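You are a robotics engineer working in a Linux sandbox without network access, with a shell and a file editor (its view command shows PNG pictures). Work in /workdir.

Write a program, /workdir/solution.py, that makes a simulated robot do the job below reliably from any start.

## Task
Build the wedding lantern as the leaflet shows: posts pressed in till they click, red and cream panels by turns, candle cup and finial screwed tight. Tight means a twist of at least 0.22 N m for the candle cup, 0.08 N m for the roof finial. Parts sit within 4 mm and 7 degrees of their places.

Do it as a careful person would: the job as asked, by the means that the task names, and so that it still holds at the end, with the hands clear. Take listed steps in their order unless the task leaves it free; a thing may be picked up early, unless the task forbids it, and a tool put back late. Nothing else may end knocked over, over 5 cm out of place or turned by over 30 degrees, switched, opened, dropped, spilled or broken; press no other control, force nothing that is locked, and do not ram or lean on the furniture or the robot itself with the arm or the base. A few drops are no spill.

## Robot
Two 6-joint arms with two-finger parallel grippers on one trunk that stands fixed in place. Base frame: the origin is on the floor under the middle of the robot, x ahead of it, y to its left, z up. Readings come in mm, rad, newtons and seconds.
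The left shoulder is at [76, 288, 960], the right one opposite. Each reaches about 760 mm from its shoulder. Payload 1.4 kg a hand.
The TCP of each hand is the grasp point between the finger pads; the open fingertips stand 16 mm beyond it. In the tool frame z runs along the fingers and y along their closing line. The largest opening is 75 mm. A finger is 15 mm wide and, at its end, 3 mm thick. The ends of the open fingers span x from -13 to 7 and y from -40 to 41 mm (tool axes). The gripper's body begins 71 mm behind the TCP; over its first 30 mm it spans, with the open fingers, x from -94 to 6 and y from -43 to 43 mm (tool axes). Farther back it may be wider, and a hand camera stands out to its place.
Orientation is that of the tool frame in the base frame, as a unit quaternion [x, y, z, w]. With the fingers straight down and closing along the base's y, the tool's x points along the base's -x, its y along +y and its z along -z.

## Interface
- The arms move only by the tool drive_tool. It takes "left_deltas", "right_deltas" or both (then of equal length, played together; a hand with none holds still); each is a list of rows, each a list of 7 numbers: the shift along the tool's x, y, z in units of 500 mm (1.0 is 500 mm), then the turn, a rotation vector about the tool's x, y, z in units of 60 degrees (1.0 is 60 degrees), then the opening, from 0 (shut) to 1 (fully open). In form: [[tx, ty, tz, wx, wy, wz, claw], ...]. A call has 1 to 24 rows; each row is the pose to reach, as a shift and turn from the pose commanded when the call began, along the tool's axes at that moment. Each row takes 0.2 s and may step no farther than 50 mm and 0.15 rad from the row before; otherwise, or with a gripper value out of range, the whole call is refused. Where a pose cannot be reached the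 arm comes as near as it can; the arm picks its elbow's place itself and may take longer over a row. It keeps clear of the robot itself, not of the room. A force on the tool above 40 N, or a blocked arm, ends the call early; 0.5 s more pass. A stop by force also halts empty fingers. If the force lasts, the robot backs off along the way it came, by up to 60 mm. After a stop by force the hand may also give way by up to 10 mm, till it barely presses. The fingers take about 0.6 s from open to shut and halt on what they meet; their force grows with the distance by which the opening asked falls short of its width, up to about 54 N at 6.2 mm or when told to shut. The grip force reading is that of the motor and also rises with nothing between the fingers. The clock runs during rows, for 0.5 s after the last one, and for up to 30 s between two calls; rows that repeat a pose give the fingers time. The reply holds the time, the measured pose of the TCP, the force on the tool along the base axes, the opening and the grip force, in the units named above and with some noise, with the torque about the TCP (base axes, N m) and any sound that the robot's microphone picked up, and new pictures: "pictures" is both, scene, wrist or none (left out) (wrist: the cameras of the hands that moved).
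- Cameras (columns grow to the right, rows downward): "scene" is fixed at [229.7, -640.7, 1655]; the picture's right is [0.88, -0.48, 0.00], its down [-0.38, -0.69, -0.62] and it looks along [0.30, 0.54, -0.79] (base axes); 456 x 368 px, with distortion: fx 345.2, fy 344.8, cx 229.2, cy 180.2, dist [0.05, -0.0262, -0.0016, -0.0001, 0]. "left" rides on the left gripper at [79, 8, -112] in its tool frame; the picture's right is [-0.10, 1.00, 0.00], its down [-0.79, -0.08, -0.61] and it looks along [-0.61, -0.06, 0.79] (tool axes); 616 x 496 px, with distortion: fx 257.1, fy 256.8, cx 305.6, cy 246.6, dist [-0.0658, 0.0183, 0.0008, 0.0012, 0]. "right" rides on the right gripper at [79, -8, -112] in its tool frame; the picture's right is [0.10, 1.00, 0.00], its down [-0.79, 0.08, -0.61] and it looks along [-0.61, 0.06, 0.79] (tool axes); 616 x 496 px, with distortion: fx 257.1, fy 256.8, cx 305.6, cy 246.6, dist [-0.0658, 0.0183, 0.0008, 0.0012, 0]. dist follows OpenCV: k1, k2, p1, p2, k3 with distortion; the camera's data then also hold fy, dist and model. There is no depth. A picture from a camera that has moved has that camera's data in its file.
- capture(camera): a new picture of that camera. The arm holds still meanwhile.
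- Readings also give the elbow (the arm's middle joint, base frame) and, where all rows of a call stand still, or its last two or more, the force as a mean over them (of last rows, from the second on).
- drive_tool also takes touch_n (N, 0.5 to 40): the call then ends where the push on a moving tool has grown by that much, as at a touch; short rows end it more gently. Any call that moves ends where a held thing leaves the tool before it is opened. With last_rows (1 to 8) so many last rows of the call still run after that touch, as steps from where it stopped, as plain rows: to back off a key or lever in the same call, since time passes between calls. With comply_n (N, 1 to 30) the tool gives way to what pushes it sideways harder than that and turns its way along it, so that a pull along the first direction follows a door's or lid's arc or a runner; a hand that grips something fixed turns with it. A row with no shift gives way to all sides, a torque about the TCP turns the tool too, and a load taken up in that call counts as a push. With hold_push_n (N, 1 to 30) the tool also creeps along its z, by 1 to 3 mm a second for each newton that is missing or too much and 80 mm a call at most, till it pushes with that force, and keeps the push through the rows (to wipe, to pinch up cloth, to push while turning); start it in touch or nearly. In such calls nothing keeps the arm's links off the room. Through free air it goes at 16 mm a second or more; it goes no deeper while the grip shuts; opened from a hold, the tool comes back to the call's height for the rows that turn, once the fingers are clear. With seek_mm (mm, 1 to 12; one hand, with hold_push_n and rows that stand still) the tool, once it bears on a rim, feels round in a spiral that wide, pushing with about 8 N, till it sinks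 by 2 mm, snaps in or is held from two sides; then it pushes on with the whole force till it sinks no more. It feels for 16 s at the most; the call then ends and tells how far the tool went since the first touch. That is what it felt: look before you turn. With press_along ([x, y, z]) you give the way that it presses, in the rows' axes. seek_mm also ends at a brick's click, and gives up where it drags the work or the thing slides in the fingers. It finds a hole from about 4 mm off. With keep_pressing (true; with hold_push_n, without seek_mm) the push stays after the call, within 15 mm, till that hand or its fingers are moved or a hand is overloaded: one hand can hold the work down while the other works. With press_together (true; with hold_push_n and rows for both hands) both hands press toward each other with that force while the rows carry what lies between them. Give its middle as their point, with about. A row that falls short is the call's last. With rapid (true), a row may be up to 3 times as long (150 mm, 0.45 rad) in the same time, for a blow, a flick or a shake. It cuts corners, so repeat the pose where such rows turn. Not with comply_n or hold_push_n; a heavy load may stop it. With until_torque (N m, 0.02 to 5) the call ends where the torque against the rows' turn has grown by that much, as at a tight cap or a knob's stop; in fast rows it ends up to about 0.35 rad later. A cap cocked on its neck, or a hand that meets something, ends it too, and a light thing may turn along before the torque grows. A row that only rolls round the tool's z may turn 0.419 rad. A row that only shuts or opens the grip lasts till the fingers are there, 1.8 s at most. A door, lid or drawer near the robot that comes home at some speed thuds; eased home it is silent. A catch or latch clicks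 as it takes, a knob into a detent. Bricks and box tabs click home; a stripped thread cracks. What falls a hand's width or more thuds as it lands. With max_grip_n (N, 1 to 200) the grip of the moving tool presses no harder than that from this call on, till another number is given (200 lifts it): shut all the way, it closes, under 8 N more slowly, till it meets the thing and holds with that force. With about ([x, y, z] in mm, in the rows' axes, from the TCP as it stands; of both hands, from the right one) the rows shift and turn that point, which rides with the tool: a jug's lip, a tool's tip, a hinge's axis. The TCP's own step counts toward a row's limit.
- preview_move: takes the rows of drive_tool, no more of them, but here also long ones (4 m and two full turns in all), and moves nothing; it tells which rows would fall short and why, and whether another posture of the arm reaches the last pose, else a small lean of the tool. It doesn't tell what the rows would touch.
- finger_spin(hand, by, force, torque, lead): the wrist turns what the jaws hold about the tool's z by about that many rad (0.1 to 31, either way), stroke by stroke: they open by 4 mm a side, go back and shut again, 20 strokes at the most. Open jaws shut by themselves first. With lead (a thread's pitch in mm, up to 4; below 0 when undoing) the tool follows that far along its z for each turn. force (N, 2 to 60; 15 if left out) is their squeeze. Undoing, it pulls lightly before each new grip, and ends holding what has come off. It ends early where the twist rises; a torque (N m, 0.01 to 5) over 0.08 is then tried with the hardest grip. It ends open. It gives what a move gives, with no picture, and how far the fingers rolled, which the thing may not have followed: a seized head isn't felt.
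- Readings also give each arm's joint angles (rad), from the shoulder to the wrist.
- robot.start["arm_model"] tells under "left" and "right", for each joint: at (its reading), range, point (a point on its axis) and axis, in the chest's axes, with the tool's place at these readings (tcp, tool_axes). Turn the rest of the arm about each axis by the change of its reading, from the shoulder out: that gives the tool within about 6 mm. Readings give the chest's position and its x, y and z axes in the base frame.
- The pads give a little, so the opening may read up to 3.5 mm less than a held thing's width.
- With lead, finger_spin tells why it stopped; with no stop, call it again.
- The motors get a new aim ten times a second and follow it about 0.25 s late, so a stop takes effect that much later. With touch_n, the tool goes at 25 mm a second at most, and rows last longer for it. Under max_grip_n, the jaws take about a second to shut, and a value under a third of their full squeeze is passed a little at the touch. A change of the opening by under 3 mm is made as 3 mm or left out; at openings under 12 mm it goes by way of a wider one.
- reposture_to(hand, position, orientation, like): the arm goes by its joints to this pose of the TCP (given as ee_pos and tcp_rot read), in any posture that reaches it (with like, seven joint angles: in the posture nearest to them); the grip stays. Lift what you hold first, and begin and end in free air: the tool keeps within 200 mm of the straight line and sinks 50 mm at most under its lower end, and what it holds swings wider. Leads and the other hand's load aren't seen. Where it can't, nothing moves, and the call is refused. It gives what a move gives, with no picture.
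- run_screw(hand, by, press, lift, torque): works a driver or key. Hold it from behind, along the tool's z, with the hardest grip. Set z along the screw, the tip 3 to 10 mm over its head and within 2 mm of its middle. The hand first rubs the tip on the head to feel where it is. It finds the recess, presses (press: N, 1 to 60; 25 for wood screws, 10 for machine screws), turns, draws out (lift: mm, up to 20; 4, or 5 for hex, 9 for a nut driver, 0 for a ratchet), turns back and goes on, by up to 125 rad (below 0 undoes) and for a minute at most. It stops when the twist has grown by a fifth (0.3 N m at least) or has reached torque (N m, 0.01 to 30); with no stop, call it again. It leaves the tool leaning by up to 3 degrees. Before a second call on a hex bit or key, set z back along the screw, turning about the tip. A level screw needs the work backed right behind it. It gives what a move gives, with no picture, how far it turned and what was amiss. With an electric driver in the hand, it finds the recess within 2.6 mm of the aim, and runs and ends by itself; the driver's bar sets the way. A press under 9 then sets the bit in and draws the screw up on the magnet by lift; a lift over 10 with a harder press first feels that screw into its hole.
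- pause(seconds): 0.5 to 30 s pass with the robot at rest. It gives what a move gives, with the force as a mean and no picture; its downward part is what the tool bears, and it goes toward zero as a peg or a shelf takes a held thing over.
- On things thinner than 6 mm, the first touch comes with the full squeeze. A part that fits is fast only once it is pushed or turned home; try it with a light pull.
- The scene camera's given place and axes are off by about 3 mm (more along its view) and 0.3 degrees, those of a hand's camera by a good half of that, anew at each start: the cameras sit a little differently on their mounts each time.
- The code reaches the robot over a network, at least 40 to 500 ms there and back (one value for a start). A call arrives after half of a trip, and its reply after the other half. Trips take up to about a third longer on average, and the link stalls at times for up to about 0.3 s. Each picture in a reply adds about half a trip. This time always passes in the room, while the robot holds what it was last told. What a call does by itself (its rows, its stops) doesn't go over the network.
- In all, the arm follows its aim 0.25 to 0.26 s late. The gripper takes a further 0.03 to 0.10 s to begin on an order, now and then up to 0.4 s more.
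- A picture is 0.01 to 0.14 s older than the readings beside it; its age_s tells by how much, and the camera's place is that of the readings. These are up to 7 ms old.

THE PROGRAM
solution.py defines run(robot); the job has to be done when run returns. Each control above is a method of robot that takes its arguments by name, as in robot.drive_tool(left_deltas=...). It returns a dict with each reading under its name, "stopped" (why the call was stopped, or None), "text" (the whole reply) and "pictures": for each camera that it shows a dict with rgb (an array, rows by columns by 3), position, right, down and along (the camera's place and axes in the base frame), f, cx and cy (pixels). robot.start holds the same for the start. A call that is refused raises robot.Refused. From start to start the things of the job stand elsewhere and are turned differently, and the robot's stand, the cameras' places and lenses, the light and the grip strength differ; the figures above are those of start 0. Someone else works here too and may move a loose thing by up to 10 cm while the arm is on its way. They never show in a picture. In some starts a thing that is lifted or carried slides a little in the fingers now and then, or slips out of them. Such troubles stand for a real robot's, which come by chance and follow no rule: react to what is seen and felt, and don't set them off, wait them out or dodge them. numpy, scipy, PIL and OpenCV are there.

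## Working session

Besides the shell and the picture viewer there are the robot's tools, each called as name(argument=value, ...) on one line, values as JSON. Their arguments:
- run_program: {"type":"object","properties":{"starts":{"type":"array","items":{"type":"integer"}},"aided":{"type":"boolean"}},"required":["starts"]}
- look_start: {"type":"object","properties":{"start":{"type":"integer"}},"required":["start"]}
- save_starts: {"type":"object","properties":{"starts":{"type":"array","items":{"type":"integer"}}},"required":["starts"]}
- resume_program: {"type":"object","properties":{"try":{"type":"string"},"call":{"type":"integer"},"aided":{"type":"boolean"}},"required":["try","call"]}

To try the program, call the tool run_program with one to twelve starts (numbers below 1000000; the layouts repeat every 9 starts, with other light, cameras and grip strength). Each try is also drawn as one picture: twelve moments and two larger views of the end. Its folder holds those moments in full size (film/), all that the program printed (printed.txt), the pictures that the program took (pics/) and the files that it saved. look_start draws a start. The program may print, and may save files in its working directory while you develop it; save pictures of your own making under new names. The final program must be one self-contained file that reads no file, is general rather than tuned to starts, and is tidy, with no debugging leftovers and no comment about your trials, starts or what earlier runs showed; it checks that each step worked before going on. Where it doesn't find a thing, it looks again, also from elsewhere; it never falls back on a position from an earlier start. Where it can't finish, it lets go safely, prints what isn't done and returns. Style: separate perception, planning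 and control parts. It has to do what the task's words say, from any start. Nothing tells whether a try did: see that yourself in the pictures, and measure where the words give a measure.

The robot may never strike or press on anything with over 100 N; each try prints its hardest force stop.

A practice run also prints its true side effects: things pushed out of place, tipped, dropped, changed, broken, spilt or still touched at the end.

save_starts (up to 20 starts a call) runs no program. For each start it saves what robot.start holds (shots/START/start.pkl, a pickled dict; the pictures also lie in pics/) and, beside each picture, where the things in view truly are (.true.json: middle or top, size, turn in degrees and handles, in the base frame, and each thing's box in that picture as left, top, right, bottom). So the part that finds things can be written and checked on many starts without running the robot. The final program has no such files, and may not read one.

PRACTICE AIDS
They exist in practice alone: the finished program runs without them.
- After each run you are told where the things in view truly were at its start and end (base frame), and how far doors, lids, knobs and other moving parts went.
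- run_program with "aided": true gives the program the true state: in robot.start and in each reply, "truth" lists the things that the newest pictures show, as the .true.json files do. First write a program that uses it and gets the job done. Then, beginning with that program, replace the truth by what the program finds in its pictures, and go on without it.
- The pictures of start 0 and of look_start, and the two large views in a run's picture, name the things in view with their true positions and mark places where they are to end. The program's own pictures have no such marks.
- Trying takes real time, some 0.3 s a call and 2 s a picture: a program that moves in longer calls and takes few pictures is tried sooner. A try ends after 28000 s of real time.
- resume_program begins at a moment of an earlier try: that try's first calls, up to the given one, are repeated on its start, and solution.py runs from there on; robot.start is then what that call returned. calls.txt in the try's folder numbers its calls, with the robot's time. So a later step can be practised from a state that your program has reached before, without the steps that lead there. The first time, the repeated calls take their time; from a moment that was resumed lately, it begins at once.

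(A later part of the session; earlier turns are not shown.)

```bash
cd /workdir; sed -n 36,60p src/d_vision.py; cat src/e_planning.py
```

```text
        square = np.minimum(x * x + y * y, 3)
        gain = 1 + k1 * square + k2 * square ** 2
        bent = np.stack([x * gain + 2 * p1 * x * y + p2 * (square + 2 * x * x),
                         y * gain + p1 * (square + 2 * y * y) + 2 * p2 * x * y], -1)
        return np.where(local[..., 2:] > 20, bent * self.focal + self.centre, -1e3)

    def inside(self, pixels, border=5):
        return ((pixels > border) & (pixels < np.array(self.rgb.shape[1::-1]) - 1 - border)).all(-1)

    def scale(self, place):
        """Pixels per millimetre at a place."""
        return self.focal[0] / np.linalg.norm(place - self.camera.place)

    def unhidden(self, points, owner=None, ignored=()):
        """Which points lie in the picture and behind neither the robot nor a known part."""
        eye, seen = self.camera.place, self.inside(self.pixels(points))
        screens = [(thing.shape, thing.pose, (-0.15, 0.3) if thing is owner else (0.7, 2.5))
                   for thing in self.world.things if (thing.found or thing is owner) and thing not in ignored]
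        for side, arm in self.world.arms.items():
            own = side == self.name
            screens += [(shape, where, (1.0 if own else 4.0, 2.5)) for shape, where in arm.bodies()[:1 if own else None]]
        for shape, where, slack in screens:
            if seen.any():
                back = inverse(where)
                seen[seen] = ~shape.hides(apply(back, eye), apply(back, points[seen]), *slack)
# ======================================================================================
# Planning
# ======================================================================================

PAD = np.array([0.0, 0, 9])         # the point of the pads that is put on a thing


class Stuck(Exception):
    """A step can't be done."""


def grip_pose(place, heading, pitch):
    return hand_pose(place, heading, pitch) @ level(*-PAD)


def round_grips(height, period=0.0, pitches=range(5, 80, 5)):
    """Grips on an upright cylinder as (penalty, tool poses that the thing's symmetry makes alike)."""
    step = period or 10 * DEG
    return [(pitch / 40, [grip_pose(Z * height, first + heading, pitch * DEG)
                          for heading in np.arange(0, 2 * np.pi - 1e-6, step)])
            for pitch in pitches for first in np.arange(0, step - 1e-6, 10 * DEG)]


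def panel_grips():
    groups = []
    for pitch, ahead, depth in itertools.product(range(-30, 50, 5), (0, 5, 10), (8, 14)):
        grip = grip_pose((0, ahead, PANEL_TOP - depth), np.pi / 2, pitch * DEG)
        groups.append((abs(pitch - 15) / 60 + ahead / 30 + (14 - depth) / 30, [grip, level(yaw=np.pi) @ grip]))
    return groups


def crown_grips():
    groups = []
    for pitch, way in itertools.product(range(10, 70, 5), (-1, 1)):
        grip = grip_pose((52, 0, 11), way * np.pi / 2, pitch * DEG)
        groups.append((pitch / 40, [level(yaw=(index + 0.5) * np.pi / 3) @ grip for index in range(6)]))
    return groups


def alike(shape, where):
    """The poses that the symmetry of a shape makes the same."""
    return [where @ level(yaw=yaw) for yaw in np.arange(0, 2 * np.pi - 1e-6, shape.period or 10 * DEG)]


class Room:
    """What one arm, with all it carries, has to keep clear of."""

    def __init__(self, world, side, ignored=(), with_other_arm=True):
        self.arm = world.arms[side]
        carried = world.load_of(self.arm)
        self.load = [(thing.shape, inverse(self.arm.pose) @ thing.pose) for thing in carried if thing not in ignored]
        self.obstacles = []
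        for thing in world.known():
            if thing not in carried and thing not in ignored:
                self.add(thing.shape, thing.pose)
        for other in world.arms.values():
            for shape, where in other.bodies() if with_other_arm and other is not self.arm else ():
                self.add(shape, where, 15.0)

    def add(self, shape, where, berth=0.0):
        self.obstacles.append((shape, inverse(where), apply(where, shape.cloud), apply(where, shape.middle), berth))

    def gap(self, bodies, limit):
        """The least distance of these bodies from the obstacles and the table, up to a limit."""
        least = limit
        for shape, where in bodies:
            middle, cloud, back = apply(where, shape.middle), apply(where, shape.cloud), inverse(where)
            least = min(least, cloud[:, 2].min() - TABLE_Z)
            for other, other_back, other_cloud, other_middle, berth in self.obstacles:
                if math.dist(middle, other_middle) < shape.radius + other.radius + least + berth and least > -5:
                    least = min(other.distance(apply(other_back, cloud), least + berth),
                                shape.distance(apply(back, other_cloud), least + berth)) - berth
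        return least

    def clearance(self, angles, width, limit=20.0, loaded=True):
        bodies = self.arm.bodies(angles, width)
        load = [(shape, bodies[0][1] @ held) for shape, held in self.load if loaded]
        return min(self.gap(bodies[:1] + load, limit), self.gap(bodies[1:], limit + 6) - 6)

    def strain(self, tool, rise):
        """How awkward a tool pose and the one a rise above it are for the joints."""
        low, high = self.arm.angles_for(tool), self.arm.angles_for(shifted(tool, Z * rise))
        margin = min(joint_margin(low), joint_margin(high))
        if margin < 0.05:
            return np.inf
        return 6 * max(0.3 - margin, 0) + 2 * max(1.05 - high[2], 0) + 0.15 * low[5] ** 2 + 0.3 * (low[4] - np.pi / 2) ** 2

    def best_pose(self, tools, width, rise):
        """The easiest of these tool poses that is free, as (cost, pose)."""
        best = np.inf, None
        for strain, index in sorted((self.strain(tool, rise), index) for index, tool in enumerate(tools)):
            if strain >= best[0]:
                break
            gap = min(self.clearance(self.arm.angles_for(shifted(tools[index], Z * up)), width, 8.0, loaded=False)
                      for up in (0, rise / 2))
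            cost = strain + (8 - gap) ** 2 / 40
            if gap > 1 and cost < best[0]:
                best = cost, tools[index]
        return best

    def route(self, goal, width):
        """A free way to a posture, as a list of joint angles with straight lines between them."""
        ends = [self.arm.angles, goal]
        if joint_margin(ends[1]) < 0:
            raise Stuck("a place is out of reach")
        if self.shortest_way(ends, width, 12.0):
            return ends
        nodes = ends + self.via_points([self.arm.pose, self.arm.bodies(goal)[0][1]])
        for berth in (12.0, 7.0, 3.5):
            way = self.shortest_way(nodes, width, berth)
            if way:
                return way
        raise Stuck("there is no free way for the arm")

    def shortest_way(self, nodes, width, berth):
        """A way from the first node to the second that keeps a berth, or less of it near its ends."""
        end_gaps = np.array([self.clearance(angles, width, berth) for angles in nodes[:2]])
        end_gaps = np.minimum(0.7 * end_gaps, end_gaps - 0.7)
        places = np.array([tool_pose(self.arm.side, angles)[:3, 3] for angles in nodes])
        turns = np.linalg.norm(np.array(nodes)[:, None] - nodes, axis=2)
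        lengths = np.linalg.norm(places[:, None] - places, axis=2) + 100 * turns + 30

        def is_free(first, second):
            count = int(lengths[first, second] / 14) + 2
            for share in sorted(np.linspace(0, 1, count), key=lambda share: abs(share - 0.5)):
                angles = nodes[first] + share * (nodes[second] - nodes[first])
                away = np.linalg.norm(tool_pose(self.arm.side, angles)[:3, 3] - places[:2], axis=1)
                if self.clearance(angles, width, berth + 1) < min(berth, (end_gaps + away * berth / 90).min()):
                    return False
            return True

        checked = set()
        while True:
            distances, before = dijkstra(lengths, indices=0, return_predecessors=True)
            if np.isinf(distances[1]):
                return None
            way = [1]
            while way[0] != 0:
                way.insert(0, before[way[0]])
            for leg in zip(way, way[1:]):
                if leg not in checked and not is_free(*leg):
                    lengths[leg] = lengths[leg[::-1]] = np.inf
                    break
                checked.add(leg)
            else:
                return [nodes[index] for index in way]

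    def via_points(self, tools):
        """Postures above and short of these tool poses, pitched up as far as the reach asks."""
        nodes = []
        for tool, up, back in itertools.product(tools, (0, 30, 70, 120, 170), (0, 50, 120)):
            inward = -turn(Z * bearing(self.arm.side, tool[:3, 3])) @ X
            for pitch in np.arange(0, 60, 8) * DEG if up or back else ():
                lifted = pose(turn(np.cross(Z, inward) * pitch) @ tool[:3, :3], tool[:3, 3] + Z * up + inward * back)
                angles = self.arm.angles_for(lifted)
                if joint_margin(angles) > 0.06:
                    nodes += [angles] if self.clearance(angles, self.arm.width) > 6 else []
                    break
        return nodes


def plan_transfer(world, thing, grips, goal, width, sides=SIDES, rises=(30, 20)):
    """The arm and the grip, in the thing's frame, that best take it to a pose or one just like it."""
    best = np.inf, None, None
    for side in sides:
        room = Room(world, side, world.load_of(thing), with_other_arm=False)
        for penalty, group in sorted(grips, key=lambda grip: grip[0]):
            if penalty >= best[0]:
                break
            cost = penalty + room.best_pose([goal @ grip for grip in group], width, rises[1])[0]
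            if cost < best[0]:
                taking, tool = room.best_pose([thing.pose @ grip for grip in group], width, rises[0])
                if cost + taking < best[0]:
                    best = cost + taking, side, inverse(thing.pose) @ tool
    return best


def plan_stroke(world, side, thing, height, width):
    """The longest clockwise row of grips round a screwed part, in the room, as (heading, pitch) pairs."""
    room, best = Room(world, side, [thing], with_other_arm=False), (0, [])
    place = thing.place + Z * height
    for pitch in np.arange(10, 65, 5) * DEG:
        run = []
        for heading in bearing(side, place) + np.arange(60, -61, -5) * DEG:
            angles = room.arm.angles_for(grip_pose(place, heading, pitch))
            run = run + [(heading, pitch)] if joint_margin(angles) > 0.12 and room.clearance(angles, width, 8.0) > 4 else []
            best = max(best, (len(run) - pitch / (8 * DEG), run))
    if len(best[1]) < 4:
        raise Stuck(f"there is no room to turn the {thing.name}")
    return best[1]


def gaps(places, things):
    """How far places on the table are from the nearest of these things, as seen from above."""
    result = np.full(len(places), 500.0)
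    for thing in things:
        edges = ConvexHull(apply(thing.pose, thing.shape.cloud)[:, :2]).equations
        result = np.minimum(result, (places[:, :2] @ edges[:, :2].T + edges[:, 2]).max(1))
    return result


def reach(side, places):
    return np.linalg.norm((places - SHOULDER[side])[..., :2], axis=-1)


def lack(amount, wanted):
    return np.maximum(wanted - amount, 0) ** 2


def plan_site(world, table):
    """Where the lantern has to stand for the right hand to reach all its slots, and the left its top."""
    places = table.places
    costs = (lack(-reach("right", places), -485) / 100
             + lack(-reach("left", places), -590) / 1500 + lack(table.margin(places), 85) / 100
             + lack(gaps(places, [world.rack]), 125) / 300 + np.linalg.norm(places - world.foot.place, axis=1) / 150)
    return places[costs.argmin()]


def corner_yaw(site):
    """The deck's turn at which a corner points at the right shoulder."""
    return bearing("right", site)


def distance_from_way(places, start, end):
    along = np.clip((places - start) @ (end - start) / max(math.dist(start, end) ** 2, 1), 0, 1)
    return np.linalg.norm(places - start - np.multiply.outer(along, end - start), axis=-1)


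def plan_spots(world, table, thing, side, site):
    """Free places on the table, the best first, where a thing can wait for an arm."""
    places, size = table.places, thing.shape.radius
    others = [other for other in world.known() if other is not thing and other.parent is None]
    costs = (reach(side, places) / 100 + np.linalg.norm(places - thing.place, axis=1) / 300
             + lack(table.margin(places), size + 45) / 60 + lack(gaps(places, others), size + 50) / 200
             + lack(gaps(places, [world.rack]), size + 110) / 1000
             + lack(np.linalg.norm(places - site, axis=1), size + 150) / 400
             + lack(distance_from_way(places, world.foot.place, site), size + 100) / 20)
    spots = []
    while len(spots) < 8:
        spots.append(places[costs.argmin()])
        costs[np.linalg.norm(places - spots[-1], axis=1) < 40] = np.inf
    return spots
```

```bash
cd /workdir; cat src/f_control.py src/g_job.py
```

```text
# ======================================================================================
# Control
# ======================================================================================

class Hand:
    """Moves one arm to true poses."""

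    def __init__(self, robot, world, side):
        self.robot, self.world, self.side, self.arm = robot, world, side, world.arms[side]
        self.aim = self.arm.reading         # the pose last commanded, in the readings' terms
        self.trim = np.eye(4)               # how far the command has to lie beyond the wanted reading
        self.opening = self.arm.width
        self.reply, self.said = robot.start, ""

    def call(self, control, **arguments):
        self.reply = control(**arguments)
        self.said += self.reply["text"]
        self.world.read(self.reply)
        return self.reply

    def drive(self, aims, **options):
        """Plays commanded poses as rows; False if the robot stopped early."""
        rows = []
        for aim in aims:
            last = rows[-1] if rows else self.aim
            step = inverse(last) @ aim
            count = int(max(np.linalg.norm(step[:3, 3]) / 45, np.linalg.norm(turn_vector(step)) / 0.14)) + 1
            rows += [between(last, aim, (index + 1) / count) for index in range(count)]
        for first in range(0, len(rows), 24):
            steps = [inverse(self.aim) @ row for row in rows[first:first + 24]]
            deltas = [[*map(float, step[:3, 3] / 500), *map(float, turn_vector(step) / (60 * DEG)),
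                       float(np.clip(self.opening / FULL_OPENING, 0, 1))] for step in steps]
            self.call(self.robot.drive_tool, **{f"{self.side}_deltas": deltas}, **options)
            self.aim = rows[first:first + 24][-1]
            if self.reply["stopped"] or "out of reach" in self.reply["text"]:
                self.let_be()
                return False
        return True

    def let_be(self):
        """Takes the present pose as the commanded one, after the robot has moved by itself."""
        self.aim, self.trim = self.arm.reading, np.eye(4)

    def reading_for(self, target):
        angles = self.arm.angles_for(target)
        if joint_margin(angles) < -0.02:
            raise Stuck("a place is out of reach")
        return tool_pose(self.side, angles)

    def slide(self, target, step=12.0, **options):
        """Goes straight to a true pose."""
        goal = self.reading_for(target) @ self.trim
        way = inverse(self.aim) @ goal
        count = int(max(np.linalg.norm(way[:3, 3]), 250 * np.linalg.norm(turn_vector(way))) / step) + 1
        return self.drive([between(self.aim, goal, (index + 1) / count) for index in range(count)], **options)

    def travel(self, target, step=30.0, opening=None):
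        """Goes to a true pose round all that is in the way; the fingers change their opening in free air."""
        room = Room(self.world, self.side)
        if opening is not None and abs(opening - self.opening) > 3:
            widths = np.linspace(self.opening, opening, 4)
            if any(room.clearance(self.arm.angles, width) < 6 for width in widths):
                for angles in room.via_points([self.arm.pose]):
                    if all(room.clearance(angles, width) > 10 for width in widths):
                        self.follow(room.route(angles, self.arm.width), step)
                        break
            self.set_opening(opening)
        self.follow(room.route(self.arm.angles_for(target), self.arm.width), step)
        self.learn_lag()

    def follow(self, way, step):
        """Plays a list of joint angles, easing in and out of each leg."""
        self.trim, aims = np.eye(4), []
        for start, end in zip(way, way[1:]):
            leg = inverse(tool_pose(self.side, start)) @ tool_pose(self.side, end)
            length = max(np.linalg.norm(leg[:3, 3]), 250 * np.linalg.norm(turn_vector(leg)))
            shares = np.linspace(0, np.pi, int(1.4 * length / step) + 3)[1:]
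            aims += [tool_pose(self.side, start + (end - start) * (1 - np.cos(share)) / 2) for share in shares]
        self.drive(aims)

    def leant(self, target, point):
        """The target, leant a little about a point on the tool if that spares the first joint a move."""
        wrist, pivot = apply(target, -TCP_FROM_WRIST), apply(target, point)
        across = turn(Z * bearing(self.side, wrist)) @ Y
        lever = wrist - pivot
        angle = (apply(self.arm.pose, -TCP_FROM_WRIST) - wrist) @ across / np.linalg.norm(np.cross(lever, across))
        if abs(angle) > 0.9 * DEG:
            return target
        return level(*pivot) @ pose(turn(unit(np.cross(lever, across)) * angle)) @ level(*-pivot) @ target

    def learn_lag(self):
        """Averages how far the tool rests off its command; it hunts round that place."""
        self.trim = between(self.trim, inverse(self.arm.reading) @ self.aim, 0.3)

    def miss(self, target, point):
        """How far the command would have to move a point on the tool to reach a true pose; height counts less."""
        aim = self.reading_for(target) @ self.trim
        turned = np.linalg.norm(turn_vector(inverse(aim) @ self.aim))
        return max(np.linalg.norm((apply(aim, point) - apply(self.aim, point)) * [1, 1, 0.3]), turned / DEG * 0.7)

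    def settle(self, target, point=np.zeros(3)):
        """Makes a small, exact move in free air."""
        self.slide(self.leant(target, point), 4)
        self.learn_lag()

    def press(self, force, point, rows=6):
        """Pushes down at a point of the room, with a force that grows and is taken back."""
        rest = self.aim
        loads = [pushing(self.side, rest, -Z * force * share, point) for share in np.linspace(0, 1, rows + 1)[1:]]
        self.drive(loads + loads[-1:] * 2)
        self.pressed = self.reply
        self.drive(loads[-2::-2] + [rest])

    def twist(self):
        """The torque about the upright with which the hand turns something clockwise."""
        lag = turn_vector(self.arm.reading @ inverse(self.aim))[2]
        return (0.8 * STIFFNESS[5] * lag + self.reply[f"{self.side}_moment"][2]) / 2

    def set_opening(self, opening, force=200):
        self.opening = opening
        self.drive([self.aim], max_grip_n=force)
        return self.arm.width

    def force(self):
        return np.array(self.reply[f"{self.side}_wrist_force"])

    def view(self, camera=None):
        """A new picture of this hand's camera or of the scene, with the arm at rest."""
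        self.drive([self.aim], pictures="scene" if camera else "wrist")
        return View(self.world, camera or self.side, self.reply["pictures"][camera or self.side])

    def look(self, *first):
        """Which things a new picture shows where they are believed to be."""
        return observe(self.view(), first)


# ======================================================================================
# The job
# ======================================================================================

@dataclasses.dataclass
class Handling:
    """How a part is held and put in."""

    grips: list
    width: float                # of the part between the pads
    depth: float                # how far over its seat it first meets the lantern
    lift: float = 20.0          # how far it is raised straight out of where it waits
    slack: float = 0.6          # how near it has to be lined up
    push: float = 4.0
    squeeze: float = 200.0
    spare: float = 16.0         # how much wider than the part the fingers open
    outside: float = 0.0        # how far outside its seat it is brought first

    @property
    def opening(self):
        return self.width + self.spare


DECK = Handling(round_grips(DECK_TOP + 11, np.pi / 3), 32.4, STUD_TOP - FOOT_TOP, slack=1.0, spare=20)
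CUP = Handling(round_grips(21), 40, 8, slack=0.8, push=2)
CANDLE = Handling(round_grips(29), 31, CUP_TOP - CUP_FLOOR, push=2, squeeze=20)
POST = Handling(round_grips(100), 12.2, POST_FOOT, lift=22, slack=0.8, push=27, spare=18)
PANEL = Handling(panel_grips(), 5, SLOT_DEPTH, lift=30, slack=0.5, spare=16, outside=18)
CROWN = Handling(crown_grips(), 24.2, POST_TOP - POST_SHOULDER, slack=0.8)
ROOF = Handling(round_grips(48, np.pi / 3, range(5, 90, 5)), 26, 9, slack=0.8, spare=20)
FINIAL = Handling(round_grips(11.5), 24, ROOF_STUD_TOP - ROOF_HUB_TOP, push=2)


class Builder:
    def __init__(self, robot):
        self.robot, self.world = robot, World(robot.start)
        self.hands = {side: Hand(robot, self.world, side) for side in SIDES}
        self.table = self.site = None

    # Finding things

    def rest_pose(self, side):
        heading = -MIRROR[side] * 10 * DEG
        return hand_pose(SHOULDER[side] + turn(Z * heading) @ [300, 0, 40], heading, 10 * DEG)

    def survey(self):
        world = self.world
        large, small = world.loose[:5], world.loose[5:]
        view = View(world, "scene", self.robot.start["pictures"]["scene"])
        for thing in large:
            detect(view, thing)
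        for (side, azimuth, out, up, pitch) in (("left", -25, 400, 1000, 15), ("right", 25, 400, 1000, 15), ("right", 30, 470, 940, 25), ("left", -35, 470, 940, 25)):
            hand = self.hands[side]
            self.make_way(hand)
            place = SHOULDER[side] * [1, 1, 0] + turn(Z * azimuth * DEG) @ [out, 0, up]
            hand.travel(hand_pose(place, azimuth * DEG, pitch * DEG))
            view = hand.view()
            observe(view)
            for thing in world.loose:
                if not thing.found:
                    detect(view, thing)
            if side == "right" and all(thing.found for thing in world.loose):
                break
        self.table = Table(View(world, "scene", self.robot.start["pictures"]["scene"]))
        self.site = plan_site(world, self.table)

    # Moving things

    def make_way(self, hand):
        other = self.hands[SIDES[hand.side == "left"]]
        if np.linalg.norm(other.arm.place - self.rest_pose(other.side)[:3, 3]) > 40:
            other.travel(self.rest_pose(other.side))

    def reach_for(self, hand, thing, grip, how):
        """Brings the open fingers round a thing."""
        self.make_way(hand)
        hand.travel(shifted(thing.pose @ grip, Z * 30), opening=how.opening)
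        thing.loosen(spread(0, 0.5 * bool(thing.shape.period), 1.0, 0))
        if not hand.look(thing)[thing]:
            raise Stuck(f"the {thing.name} is gone")
        hand.learn_lag()
        hand.slide(shifted(thing.pose @ grip, Z * 3), 8)
        hand.look(thing)
        hand.learn_lag()
        hand.settle(thing.pose @ grip)

    def pick(self, thing, how, goal, sides=SIDES):
        cost, side, grip = plan_transfer(self.world, thing, how.grips, goal, how.opening, sides)
        if side is None:
            raise Stuck(f"no grip reaches the {thing.name}")
        hand = self.hands[side]
        self.reach_for(hand, thing, grip, how)
        hand.set_opening(0, how.squeeze)
        self.take_hold(hand, thing, grip)
        hand.slide(shifted(hand.arm.pose, Z * how.lift), 6)
        return hand

    def take_hold(self, hand, thing, grip):
        """Lets the thing ride on the hand, centred between the pads."""
        thing.attach(hand.arm)
        thing.loosen(np.array([1.0 * DEG, 1.0 * DEG, 1.0 * DEG, 0.5, 1.5, 0.3]), grip)
        tool = inverse(thing.mean @ grip)
        link = (adjoint(inverse(grip)) @ thing.twist_against(hand.arm))[[0, 2, 4]]
        self.world.belief.measure(link, np.r_[turn_vector(tool), tool[:3, 3]][[0, 2, 4]], np.array([0.3 * DEG, 0.5 * DEG, 0.3]))

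    def allow_for_slip(self, thing, size=1.0):
        thing.loosen(size * np.array([0.1 * DEG, 1.0 * DEG, 0.1 * DEG, 0.5, 0.05, 0.5]), inverse(thing.mean) @ level(*PAD))

    def tool_for(self, thing, goal):
        """The tool pose that brings the held thing to a pose, or to one just like it, nearest to now."""
        yaw = yaw_of(inverse(goal) @ thing.pose)
        yaw -= wrap(yaw, thing.shape.period) if thing.shape.period else 0
        return goal @ level(yaw=yaw) @ inverse(thing.mean)

    def carry(self, hand, thing, how, seat):
        """Brings the held thing over its seat."""
        rise = how.depth + 12
        room = Room(self.world, hand.side, [thing])
        tools = [goal @ inverse(thing.mean) for goal in alike(thing.shape, seat)]
        tool = room.best_pose(tools, how.opening, rise)[1]
        if tool is None:
            raise Stuck(f"the place of the {thing.name} is out of reach")
        hand.travel(shifted(tool, Z * rise + seat[:3, 0] * how.outside), 22)

    def line_up(self, hand, thing, base, target, slack):
        """Holds a thing at a pose in the base's frame, by picture after picture."""
        for _ in range(7):
            self.allow_for_slip(thing, 0.5)
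            hand.look(base, thing)
            hand.learn_lag()
            tool, tip = self.tool_for(thing, base.pose @ target), thing.mean[:3, 3]
            miss = hand.miss(hand.leant(tool, tip), tip)
            print("     miss %.2f" % miss, rel(inverse(base.pose @ target) @ thing.pose), "slack %.2f" % (hand.arm.mean[25] / DEG))
            if miss < slack:
                break
            hand.settle(tool, tip)

    def offset_in_contact(self, hand, thing, base, seat):
        """The pose of a held thing against its seat while it may bear on something."""
        with self.world.belief.on_trial():
            hand.arm.allow_for_contact()
            self.allow_for_slip(thing, 2)
            hand.look(base, thing)
            offset = inverse(base.pose @ seat) @ thing.pose
        print("     offset", rel(offset), hand.force())
        return offset

    def insert(self, hand, thing, how, base, seat):
        hover = seat @ level(z=how.depth + 4)
        self.line_up(hand, thing, base, hover, how.slack)
        hand.slide(hand.leant(self.tool_for(thing, base.pose @ seat @ level(z=-2)), thing.mean[:3, 3]), 2.5)
        self.offset_in_contact(hand, thing, base, seat)
        hand.press(how.push, thing.place)
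        return self.offset_in_contact(hand, thing, base, seat)

    def release(self, hand, thing, how, base, where):
        thing.put(base, where, spread(0.7, 1.0 * bool(thing.shape.period), 0.7, 0.7))
        hand.set_opening(how.opening)
        hand.slide(shifted(hand.arm.pose, Z * 25), 8)
        hand.look(base, thing)

    def install(self, thing, how, base, seat, sides=SIDES):
        hand = self.pick(thing, how, base.pose @ seat, sides)
        self.carry(hand, thing, how, base.pose @ seat)
        offset = self.insert(hand, thing, how, base, seat)
        self.release(hand, thing, how, base, seat @ level(0, 0, offset[2, 3], yaw_of(offset)))
        print("     placed", rel(inverse(seat) @ thing.mean))

    def set_aside(self, thing, how, side):
        for spot in plan_spots(self.world, self.table, thing, side, self.site):
            if plan_transfer(self.world, thing, how.grips, level(*spot), how.opening)[1]:
                break
        hand = self.pick(thing, how, level(*spot))
        self.carry(hand, thing, how, level(*spot))
        self.allow_for_slip(thing)
        hand.look(thing)
        hand.settle(self.tool_for(thing, level(*spot) @ level(z=6)), thing.mean[:3, 3])
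        hand.slide(self.tool_for(thing, level(*spot) @ level(z=-3)), 3)
        thing.put(None, level(*thing.place[:2], TABLE_Z, yaw_of(thing.pose)), spread(0.1, 2, 2, 0.2))
        hand.set_opening(how.opening)
        hand.slide(shifted(hand.arm.pose, Z * 35), 8)
        hand.look(thing)

    def draw_near(self):
        """Slides the lantern by its cup to its site."""
        world = self.world
        goal = level(*self.site, yaw_of(world.deck.pose) + wrap(corner_yaw(self.site) - yaw_of(world.deck.pose), np.pi / 3))
        move = goal @ inverse(level(*world.foot.place, yaw_of(world.deck.pose)))
        _, side, grip = plan_transfer(world, world.cup, CUP.grips, move @ world.cup.pose, CUP.opening, ["right"])
        hand = self.hands[side]
        self.reach_for(hand, world.cup, grip, CUP)
        hand.set_opening(0)
        start, in_hand = hand.arm.pose, inverse(hand.arm.pose) @ world.foot.pose
        way = unit(self.site - world.foot.place)
        count = int(math.dist(self.site, world.foot.place) / 6) + 2
        readings = [hand.reading_for(between(start, move @ start, share)) for share in np.linspace(0, 1, count)]
        for index in range(0, count, 4):
            hand.drive([pushing(side, reading, 6 * way + 6 * Z, reading[:3, 3]) for reading in readings[index:index + 4]])
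            print("   drag", (hand.arm.reading - readings[min(index + 3, count - 1)])[:3, 3], hand.force(), (hand.arm.angles - joint_angles(side, readings[min(index + 3, count - 1)])) / DEG)
            hand.view()
        hand.drive([between(hand.aim, readings[-1], share) for share in (0.5, 1)])
        end = hand.arm.pose @ in_hand
        world.foot.put(None, level(*end[:2, 3], TABLE_Z, yaw_of(end)), spread(0.1, 3, 5, 0.3))
        hand.set_opening(CUP.opening)
        hand.trim = np.eye(4)
        hand.slide(shifted(hand.arm.pose, Z * 30), 8)
        hand.look(world.deck)
```

```bash
cd /workdir; cat dev/harness.py dev/x.py dev/util.py dev/show.py dev/ed.py dev/build.py
```

```text
# ---------------------------------------------------------------- development harness
import pickle, time, os, glob, traceback, re as _re
np.set_printoptions(precision=1, suppress=True, linewidth=200)
class Rec:
    def __init__(s, robot): s.r = robot; s.start = robot.start; s.Refused = robot.Refused; s.n = 0; s.calls = []; s.truth = {}; s.verbose = False
    def __getattr__(s, k):
        f = getattr(s.r, k)
        def g(**a):
            r = f(**a); s.n += 1; s.last = r
            s.calls.append((k, a, {x: y for x, y in r.items() if x != 'pictures'}))
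            extra = [l for l in r['text'].split('\n') if not _re.match(r'(time_s|left_|right_|chest|left joints|right joints)', l)]
            if (extra and k != 'capture') or r['stopped']: print('   #%d' % s.n, k, r['stopped'], extra)
            return r
        return g
LOOKS = []
def snapshot(w):
    fr = w.belief.frames
    return dict(P=w.belief.covariance.astype(np.float64).copy(), means=w.belief.means(), parents=[fr.index(f.parent) if f.parent else None for f in fr],
                found=[t.found for t in w.things], arms={k: (a.reading, a.angles, a.width) for k, a in w.arms.items()})
def restore(w, s):
    fr = w.belief.frames
    if len(s['P']) != len(w.belief.covariance):
        keep = np.concatenate([f.slots[:len(m)] if m.ndim == 1 else f.slots for f, m in zip(fr, s['means'])]); w.belief.covariance[np.ix_(keep, keep)] = s['P']
        w.belief.restore([np.r_[m, f.mean[len(m):]] if m.ndim == 1 else m for f, m in zip(fr, s['means'])])
    else: w.belief.covariance = s['P'].copy(); w.belief.restore(s['means'])
    for f, p in zip(fr, s['parents']): f.parent = None if p is None else fr[p]
    for t, f in zip(w.things, s['found']): t.found = f
    for k, a in w.arms.items(): a.reading, a.angles, a.width = s['arms'][k]; a.motor = a.angles[0]; a.cached = None, None
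def rel(T): return '[%.1f %.1f %.1f | %.1f %.1f %.1f]' % (*T[:3, 3], *(turn_vector(T) / DEG))
_observe, _view = observe, Hand.view
def _v(self, camera=None):
    v = _view(self, camera); name = v.name; r = REC.last; v.n = REC.n
    LOOKS.append(dict(n=REC.n, name=name, pic=r['pictures'][name], snap=snapshot(self.world), truth=r.get('truth'))); return v
Hand.view = _v
def observe(view, first=()):
    t0 = time.process_time(); before = {t: inverse(view.camera.pose) @ t.pose for t in first}
    seen = _observe(view, first); o = ''
    for t in first:
        ol = Outline(view, t)
        if len(ol): ol.search(2)
        d = (inverse(view.camera.pose) @ t.pose - before[t])[:3, 3]
        o += ' %s %s n%d a%.2f d%s' % (t.name, seen.get(t), len(ol), ol.agreement() if len(ol) else 0, view.camera.pose[:3, :3] @ d)
    print('  look #%d %s%s seen %d missed %s %.1fs' % (getattr(view, 'n', 0), view.name, o, sum(x is True for x in seen.values()), [t.name for t, x in seen.items() if x is False], time.process_time() - t0))
    if LOOKS and LOOKS[-1]['n'] == getattr(view, 'n', 0): LOOKS[-1]['first'] = [t.name for t in first]; LOOKS[-1]['after'] = view.world.belief.means()
    return seen
def checkpoint(b, name):
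    print('== checkpoint', name, 'call', REC.n, 't', b.hands['left'].reply['time_s'], b.hands['right'].reply['time_s'])
    pickle.dump(dict(snap=snapshot(b.world), hands={k: (h.aim, h.trim, h.opening) for k, h in b.hands.items()}, n=REC.n, extra={k: (v.__dict__ if k == 'table' and v else v) for k, v in b.__dict__.items() if k not in ('robot', 'world', 'hands', 'eyes')}, start=START), open('cp_%s.pkl' % name, 'wb'))
def begin(robot, resume=None):
    global REC, START
    REC = Rec(robot); START = robot.start; LOOKS.clear()
    if resume:
        c = pickle.load(open(glob.glob('/workdir/runs/%03d_*/cp_%s.pkl' % resume)[0], 'rb')); START = REC.start = c['start']; REC.n = c['n']; REC.last = robot.start
    b = Builder(REC)
    if resume:
        restore(b.world, c['snap']); b.__dict__.update(c['extra'])
        if b.table: d = b.table; b.table = Table.__new__(Table); b.table.__dict__.update(d)
        for k, h in b.hands.items(): h.aim, h.trim, h.opening = c['hands'][k]
    return b
def finish():
    for l in LOOKS: l['snap']['P'] = l['snap']['P'].astype(np.float32)
    pickle.dump(dict(start=START, looks=LOOKS, calls=REC.calls), open('log.pkl', 'wb'))
def run(robot):
    try: script(robot)
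    except Exception: print(traceback.format_exc())
    finish()
def tr(h, *names): return [(t['name'], t['centre'], t['yaw']) for t in h.reply.get('truth', []) if any(n in t['name'] for n in names)]
def script(robot):
    b = begin(robot, (16, 'post1')); w = b.world; h = b.hands['right']; l = b.hands['left']
    for p in w.posts[:2]: p.found = False
    h.travel(b.rest_pose('right'), opening=30); h.view('scene')
    l.travel(hand_pose((590, 60, 790), -30 * DEG, 25 * DEG), opening=75); l.look()
    l.travel(hand_pose((560, 90, 775), -60 * DEG, 20 * DEG)); l.look()
    l.travel(b.rest_pose('left'))
    for thing, how in ((w.posts[2], POST), (w.panels[0], PANEL)):
        cost, side, grip = plan_transfer(w, thing, how.grips, w.deck.pose @ (hole_pose(0) if how is POST else slot_pose(0)), how.opening, ['right'])
        b.reach_for(h, thing, grip, how); h.look(thing); h.set_opening(0); h.look(thing); start = h.arm.pose; mean = thing.mean
        b.take_hold(h, thing, grip); h.view()
        h.slide(shifted(h.arm.pose, Z * how.lift), 6); h.view()
        h.slide(shifted(h.arm.pose, Z * 20), 6); h.view(); up = h.arm.pose
        h.travel(shifted(h.arm.pose, [60 if how is POST else -75, 0, 0])); h.view()
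        h.travel(up); h.look(); h.settle(shifted(start, Z * 20)); h.slide(start, 3); thing.put(w.rack, mean, spread(.5, .5, .5, .5)); h.set_opening(how.opening); h.slide(shifted(h.arm.pose, Z * 35), 8); h.look(thing)
from sol import *
import sol,pickle,json,time
np.set_printoptions(precision=2, suppress=True, linewidth=200)
def shot(i):
    s=pickle.load(open(f'/workdir/shots/{i}/start.pkl','rb')); tr={}
    for c in('scene','left','right'):
        for t in json.load(open(f'/workdir/shots/{i}/pics/000_{c}.true.json'))['things']: tr[(t['name'],tuple(t['centre']))]=t
    return s,list(tr.values())
NAMES={'lantern deck':'deck','lantern roof':'roof','lantern crown':'crown','candle cup':'cup','battery candle':'candle'}
def truth_poses(tr):
    o={NAMES[t['name']]:level(*t['centre'][:2],740,t['yaw']*DEG) for t in tr if t['name'] in NAMES}
    P=[t for t in tr if t['name']=='wedding panel']
    if len(P)==3: o['rack']=level(*np.mean([t['centre'][:2] for t in P],0),740,P[0]['yaw']*DEG)@level(81,27)
    return o
def overlay(v,things=None,scale=2,crop=None,gamma=.8):
    im=(255*(np.clip(v.rgb[...,::-1],0,255)/255.)**gamma).astype(np.uint8); im=cv2.resize(im,None,fx=scale,fy=scale,interpolation=cv2.INTER_CUBIC); al=[]
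    for t in things or v.world.known():
        o=Outline(v,t)
        if not len(o): continue
        o.search(2); ok=((np.abs(o.misses())<.8)&(o.strengths>3.5)).any(1); al.append(o.pixels)
        for p,k in zip(o.pixels,ok): cv2.circle(im,tuple(np.round(((p+.5)*scale-.5)*16).astype(int).tolist()),14,(0,255,0) if k else (255,0,255),-1,cv2.LINE_AA,4)
    if crop is not None and al:
        al=np.vstack(al); a=np.maximum((al.min(0)-crop)*scale,0).astype(int); b=((al.max(0)+crop)*scale).astype(int); im=im[a[1]:b[1],a[0]:b[0]]
    return im if v.name=='scene' else im[::-1,::-1].copy()
def grid(ims,cols=3,out='a'):
    h=max(i.shape[0] for i in ims); w=max(i.shape[1] for i in ims)
    ims=[np.pad(i,((0,h-i.shape[0]),(0,w-i.shape[1]),(0,0))) for i in ims]
    while len(ims)%cols: ims.append(np.zeros_like(ims[0]))
    cv2.imwrite(f'/workdir/view/{out}.png',np.vstack([np.hstack(ims[i:i+cols]) for i in range(0,len(ims),cols)]))
FOOT=[(599,-68),(618,-72),(567,-82),(572,-97),(569,-97),(606,-150),(603,-55),(585,-45),(583,10)]
FIN=[(506,-158),(492,-100),(423,-119),(506,-190),(440,-129),(483,-169),(550,-177),(438,-85),(560,-101)]
def layout(i):
    s,tr=shot(i); w=World(s); tp=truth_poses(tr); tp['foot']=level(*FOOT[i%9],740); tp['finial']=level(*FIN[i%9],740)
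    for n,T in tp.items(): getattr(w,n).put(None,T,np.zeros(6))
    for t in w.things: t.found=True
    for a in w.arms.values(): a.mean[:6]=np.array([0,-1.5,.5,3.4,0,0])*DEG; a.mean[18]=13
    return w
def hp(side,T):
    y=T[:3,1]; h=np.arctan2(-y[0],y[1]); return 'h%+.0f p%.0f'%(wrap(h-bearing(side,T[:3,3]))/DEG, np.arctan2(T[:3,2]@[np.cos(h),np.sin(h),0],-T[2,2])/DEG)
import glob
_h=open('/workdir/dev/harness.py').read(); exec(_h[_h.index('def snapshot'):_h.index('_observe, _view')])
def load(run):
    d=glob.glob('/workdir/runs/%03d_*'%run) if isinstance(run,int) else [run]
    L=pickle.load(open(d[0]+'/log.pkl','rb')); L['w']=World(L['start']); L['by']={l['n']:l for l in L['looks']}; L['dir']=d[0]; return L
def at(L,n,redo=True):
    l=L['by'][n]; w=L['w']; restore(w,l['snap']); w.belief.covariance=w.belief.covariance.astype(float); v=View(w,l['name'],l['pic'])
    v.first=[t for nm in l.get('first',[]) for t in w.things if t.name==nm]
    if redo: v.seen=observe(v,v.first)
    elif 'after' in l: w.belief.restore([np.r_[m, f.mean[len(m):]] if m.ndim == 1 else m for f, m in zip(w.belief.frames, l['after'])])
    return v
def label(im,s): cv2.putText(im,str(s),(3,14),0,.5,(0,255,255),1); return im
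def rect(v,T,w,z0,z1,s=8,step=5,g=.6):
    e=apply(inverse(T),v.camera.place); d=unit(np.r_[-e[:2],0]); e=np.cross(d,Z)
    a=np.arange(-w,w,1/s); z=np.arange(z1,z0,-1/s); P=apply(T,a[None,:,None]*e+z[:,None,None]*Z)
    im=cv2.remap(v.rgb,v.pixels(P).astype(np.float32),None,cv2.INTER_CUBIC)[...,::-1]; im=(255*(np.clip(im,0,255)/255.)**g).astype(np.uint8).copy()
    for k in range(int(np.ceil(z0/step)*step),int(z1),step):
        y=int((z1-k)*s); cv2.line(im,(0,y),(10,y),(0,255,255)); cv2.putText(im,str(k),(12,y+4),0,.35,(0,0,255))
    for k in range(-int(w/step)*step,int(w),step):
        x=int((k+w)*s); cv2.line(im,(x,im.shape[0]-10),(x,im.shape[0]),(0,255,255)); cv2.line(im,(x,0),(x,8),(0,255,255))
    return im
from util import *
import argparse
a=argparse.ArgumentParser(); a.add_argument('run',type=int); a.add_argument('n',nargs='+',type=int); a.add_argument('-c',type=int,default=2); a.add_argument('-s',type=float,default=1.25); a.add_argument('-k',type=int,nargs=4); a.add_argument('-r',action='store_true'); a.add_argument('-p',action='store_true'); a.add_argument('-z'); a.add_argument('-w',type=int,default=100); a.add_argument('-g',type=float,default=.8)
a=a.parse_args(); L=load(a.run); ims=[]
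for n in a.n:
    v=at(L,n,a.r)
    if a.r: print(n,{t.name:s for t,s in v.seen.items() if s is not None})
    if a.p: Outline.__len__=lambda s:0
    im=overlay(v,scale=a.s,gamma=a.g); k=a.k
    if a.z:
        nm,_,z=a.z.partition('@'); t=[t for t in v.world.things if t.name.startswith(nm)][0]; c=v.pixels(apply(t.pose,t.shape.middle if not z else Z*float(z)))
        if v.name!='scene': c=np.array([615,495])-c
        k=np.maximum([c[0]-a.w,c[1]-a.w,c[0]+a.w,c[1]+a.w],0)
    if k is not None: x0,y0,x1,y1=(np.array(k)*a.s).astype(int); im=im[y0:y1,x0:x1].copy()
    ims.append(label(im,n))
grid(ims,a.c)
class F:
    def __init__(s,k):
        import glob; s.p=glob.glob(f'/workdir/src/{k}*.py')[0]; s.s=open(s.p).read()
    def rep(s,a,b):
        assert s.s.count(a)==1,(s.s.count(a),a); s.s=s.s.replace(a,b); return s
    def cut(s,a,b,new):
        assert s.s.count(a)==1,(s.s.count(a),a); i=s.s.index(a); j=s.s.index(b,i+len(a)) if b else len(s.s); s.s=s.s[:i]+new+s.s[j:]; return s
    def __enter__(s): return s
    def __exit__(s,e,*a):
        if e is None: open(s.p,'w').write(s.s)
import glob,sys,os
def source(): return ''.join(open(f).read() for f in sorted(glob.glob('/workdir/src/*.py'))).rstrip()+'\n'
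if __name__=='__main__':
    s=source(); open('/workdir/dev/sol.py','w').write(s)
    if len(sys.argv)>1:
        if sys.argv[1]!='final': s+=''.join('\n\n'+open('/workdir/dev/'+f+'.py').read() for f in sys.argv[1:])
        open('/workdir/solution.py','w').write(s)
```

```bash
cd /workdir/dev; grep -v "stops so far" ../runs/017_start0/printed.txt | cut -c1-220 | head -70; python3 build.py; python3 show.py 17 415 418 420 422 -s 1.3
```

```text
  look #404 left seen 3 missed [] 0.2s
  look #406 left seen 3 missed [] 0.2s
  look #409 right post 3 True n48 a0.92 d[ 0.3 -3.1  0.4] seen 11 missed [] 0.3s
  look #411 right post 3 True n46 a0.98 d[ 0.1 -0.4 -0.2] seen 9 missed [] 0.3s
  look #413 right post 3 True n45 a0.96 d[ 0.  -0.4 -0. ] seen 9 missed [] 0.3s
  look #415 right post 3 True n29 a0.90 d[ 0.1 -1.3 -0. ] seen 9 missed [] 0.3s
  look #424 right seen 11 missed [] 0.3s
  look #429 right post 3 False n50 a0.08 d[ 2.3 -6.4 -2.2] seen 2 missed ['post 3', 'deck', 'red panel 3', 'cream panel 1', 'red panel 2', 'post 4', 'post 5', 'red panel 1', 'post 6'] 0.3s
  look #432 right red panel 1 True n40 a0.90 d[1.8 3.  2.2] seen 9 missed ['candle', 'cream panel 1', 'post 3'] 0.3s
  look #434 right red panel 1 True n42 a0.48 d[-0.1 -1.3 -0.2] seen 10 missed ['post 3'] 0.3s
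  look #436 right red panel 1 True n42 a0.60 d[-0.  -0.4  0.1] seen 10 missed ['post 3'] 0.3s
  look #438 right red panel 1 True n26 a0.92 d[-0.2 -1.2 -0.1] seen 10 missed ['post 3'] 0.3s
  look #447 right seen 12 missed ['post 3'] 0.3s
  look #452 right red panel 1 True n42 a0.43 d[ 0.1 -3.3  0.6] seen 11 missed ['rack', 'post 3'] 0.4s
```

View /workdir/view/a.png

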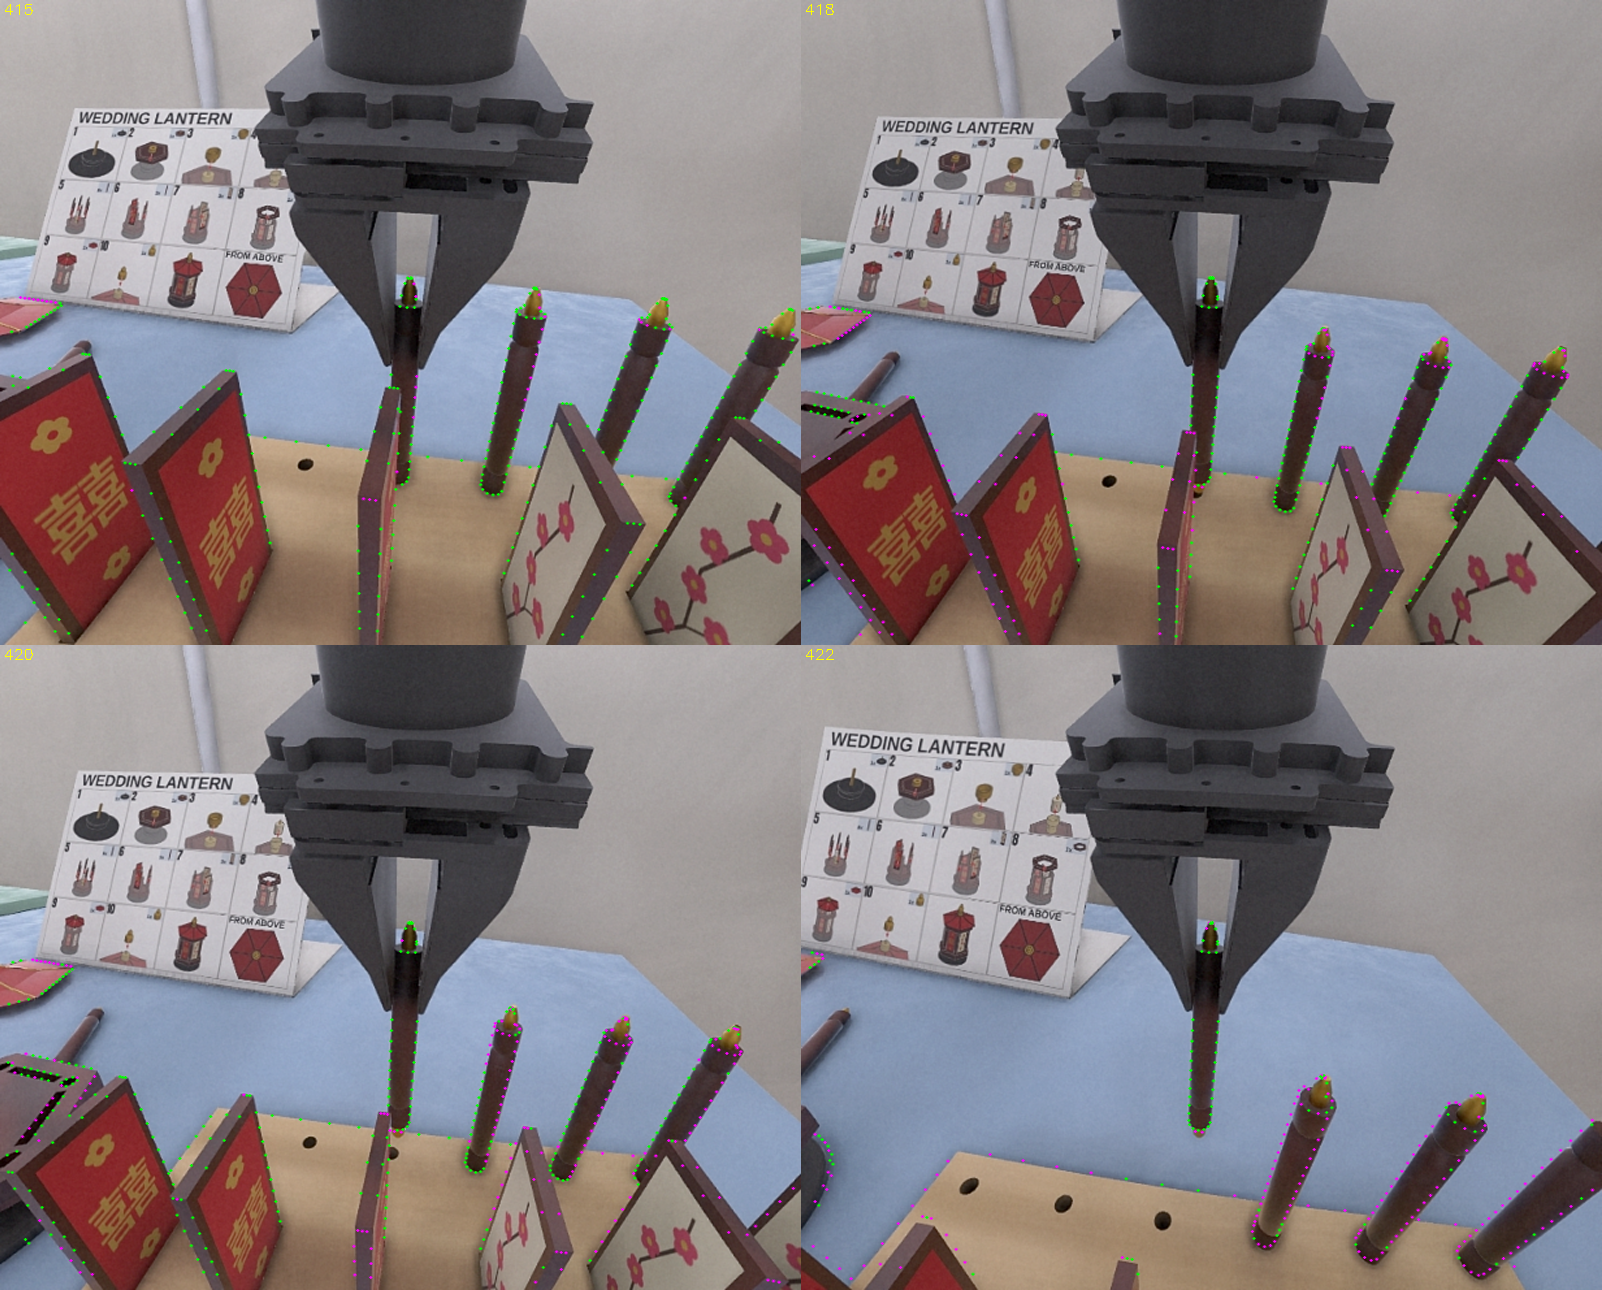

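```bash
cd /workdir/dev; python3 show.py 17 415 418 420 422 424 429 -s 8 -z "post 3@8" -w 32 -c 3; grep -n "" ../runs/017_start0/calls.txt | sed -n '415,432p' | cut -c1-200; grep -n "#42[0-9]" ../runs/017_start0/printed.txt | cut -c1-250
```

```text
415:415 578.0 s drive_tool
416:416 579.0 s drive_tool
417:417 580.5 s drive_tool
418:418 581.2 s drive_tool
419:419 582.4 s drive_tool
420:420 583.2 s drive_tool
421:421 584.6 s drive_tool
422:422 585.4 s drive_tool
423:423 586.8 s drive_tool
424:424 587.6 s drive_tool
425:425 589.5 s drive_tool
426:426 591.5 s drive_tool
427:427 593.3 s drive_tool
428:428 595.1 s drive_tool
429:429 595.9 s drive_tool
430:430 597.3 s drive_tool
431:431 600.1 s drive_tool
432:432 600.9 s drive_tool
27:   #420 drive_tool None ['stops so far: 1, the hardest at 42 N']
28:   #421 drive_tool None ['stops so far: 1, the hardest at 42 N']
29:   #422 drive_tool None ['stops so far: 1, the hardest at 42 N']
30:   #423 drive_tool None ['stops so far: 1, the hardest at 42 N']
31:   #424 drive_tool None ['stops so far: 1, the hardest at 42 N']
32:  look #424 right seen 11 missed [] 0.3s
33:   #425 drive_tool None ['stops so far: 1, the hardest at 42 N']
34:   #426 drive_tool None ['stops so far: 1, the hardest at 42 N']
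35:   #427 drive_tool None ['stops so far: 1, the hardest at 42 N']
36:   #428 drive_tool None ['stops so far: 1, the hardest at 42 N']
37:   #429 drive_tool None ['stops so far: 1, the hardest at 42 N']
38:  look #429 right post 3 False n50 a0.08 d[ 2.3 -6.4 -2.2] seen 2 missed ['post 3', 'deck', 'red panel 3', 'cream panel 1', 'red panel 2', 'post 4', 'post 5', 'red panel 1', 'post 6'] 0.3s
```

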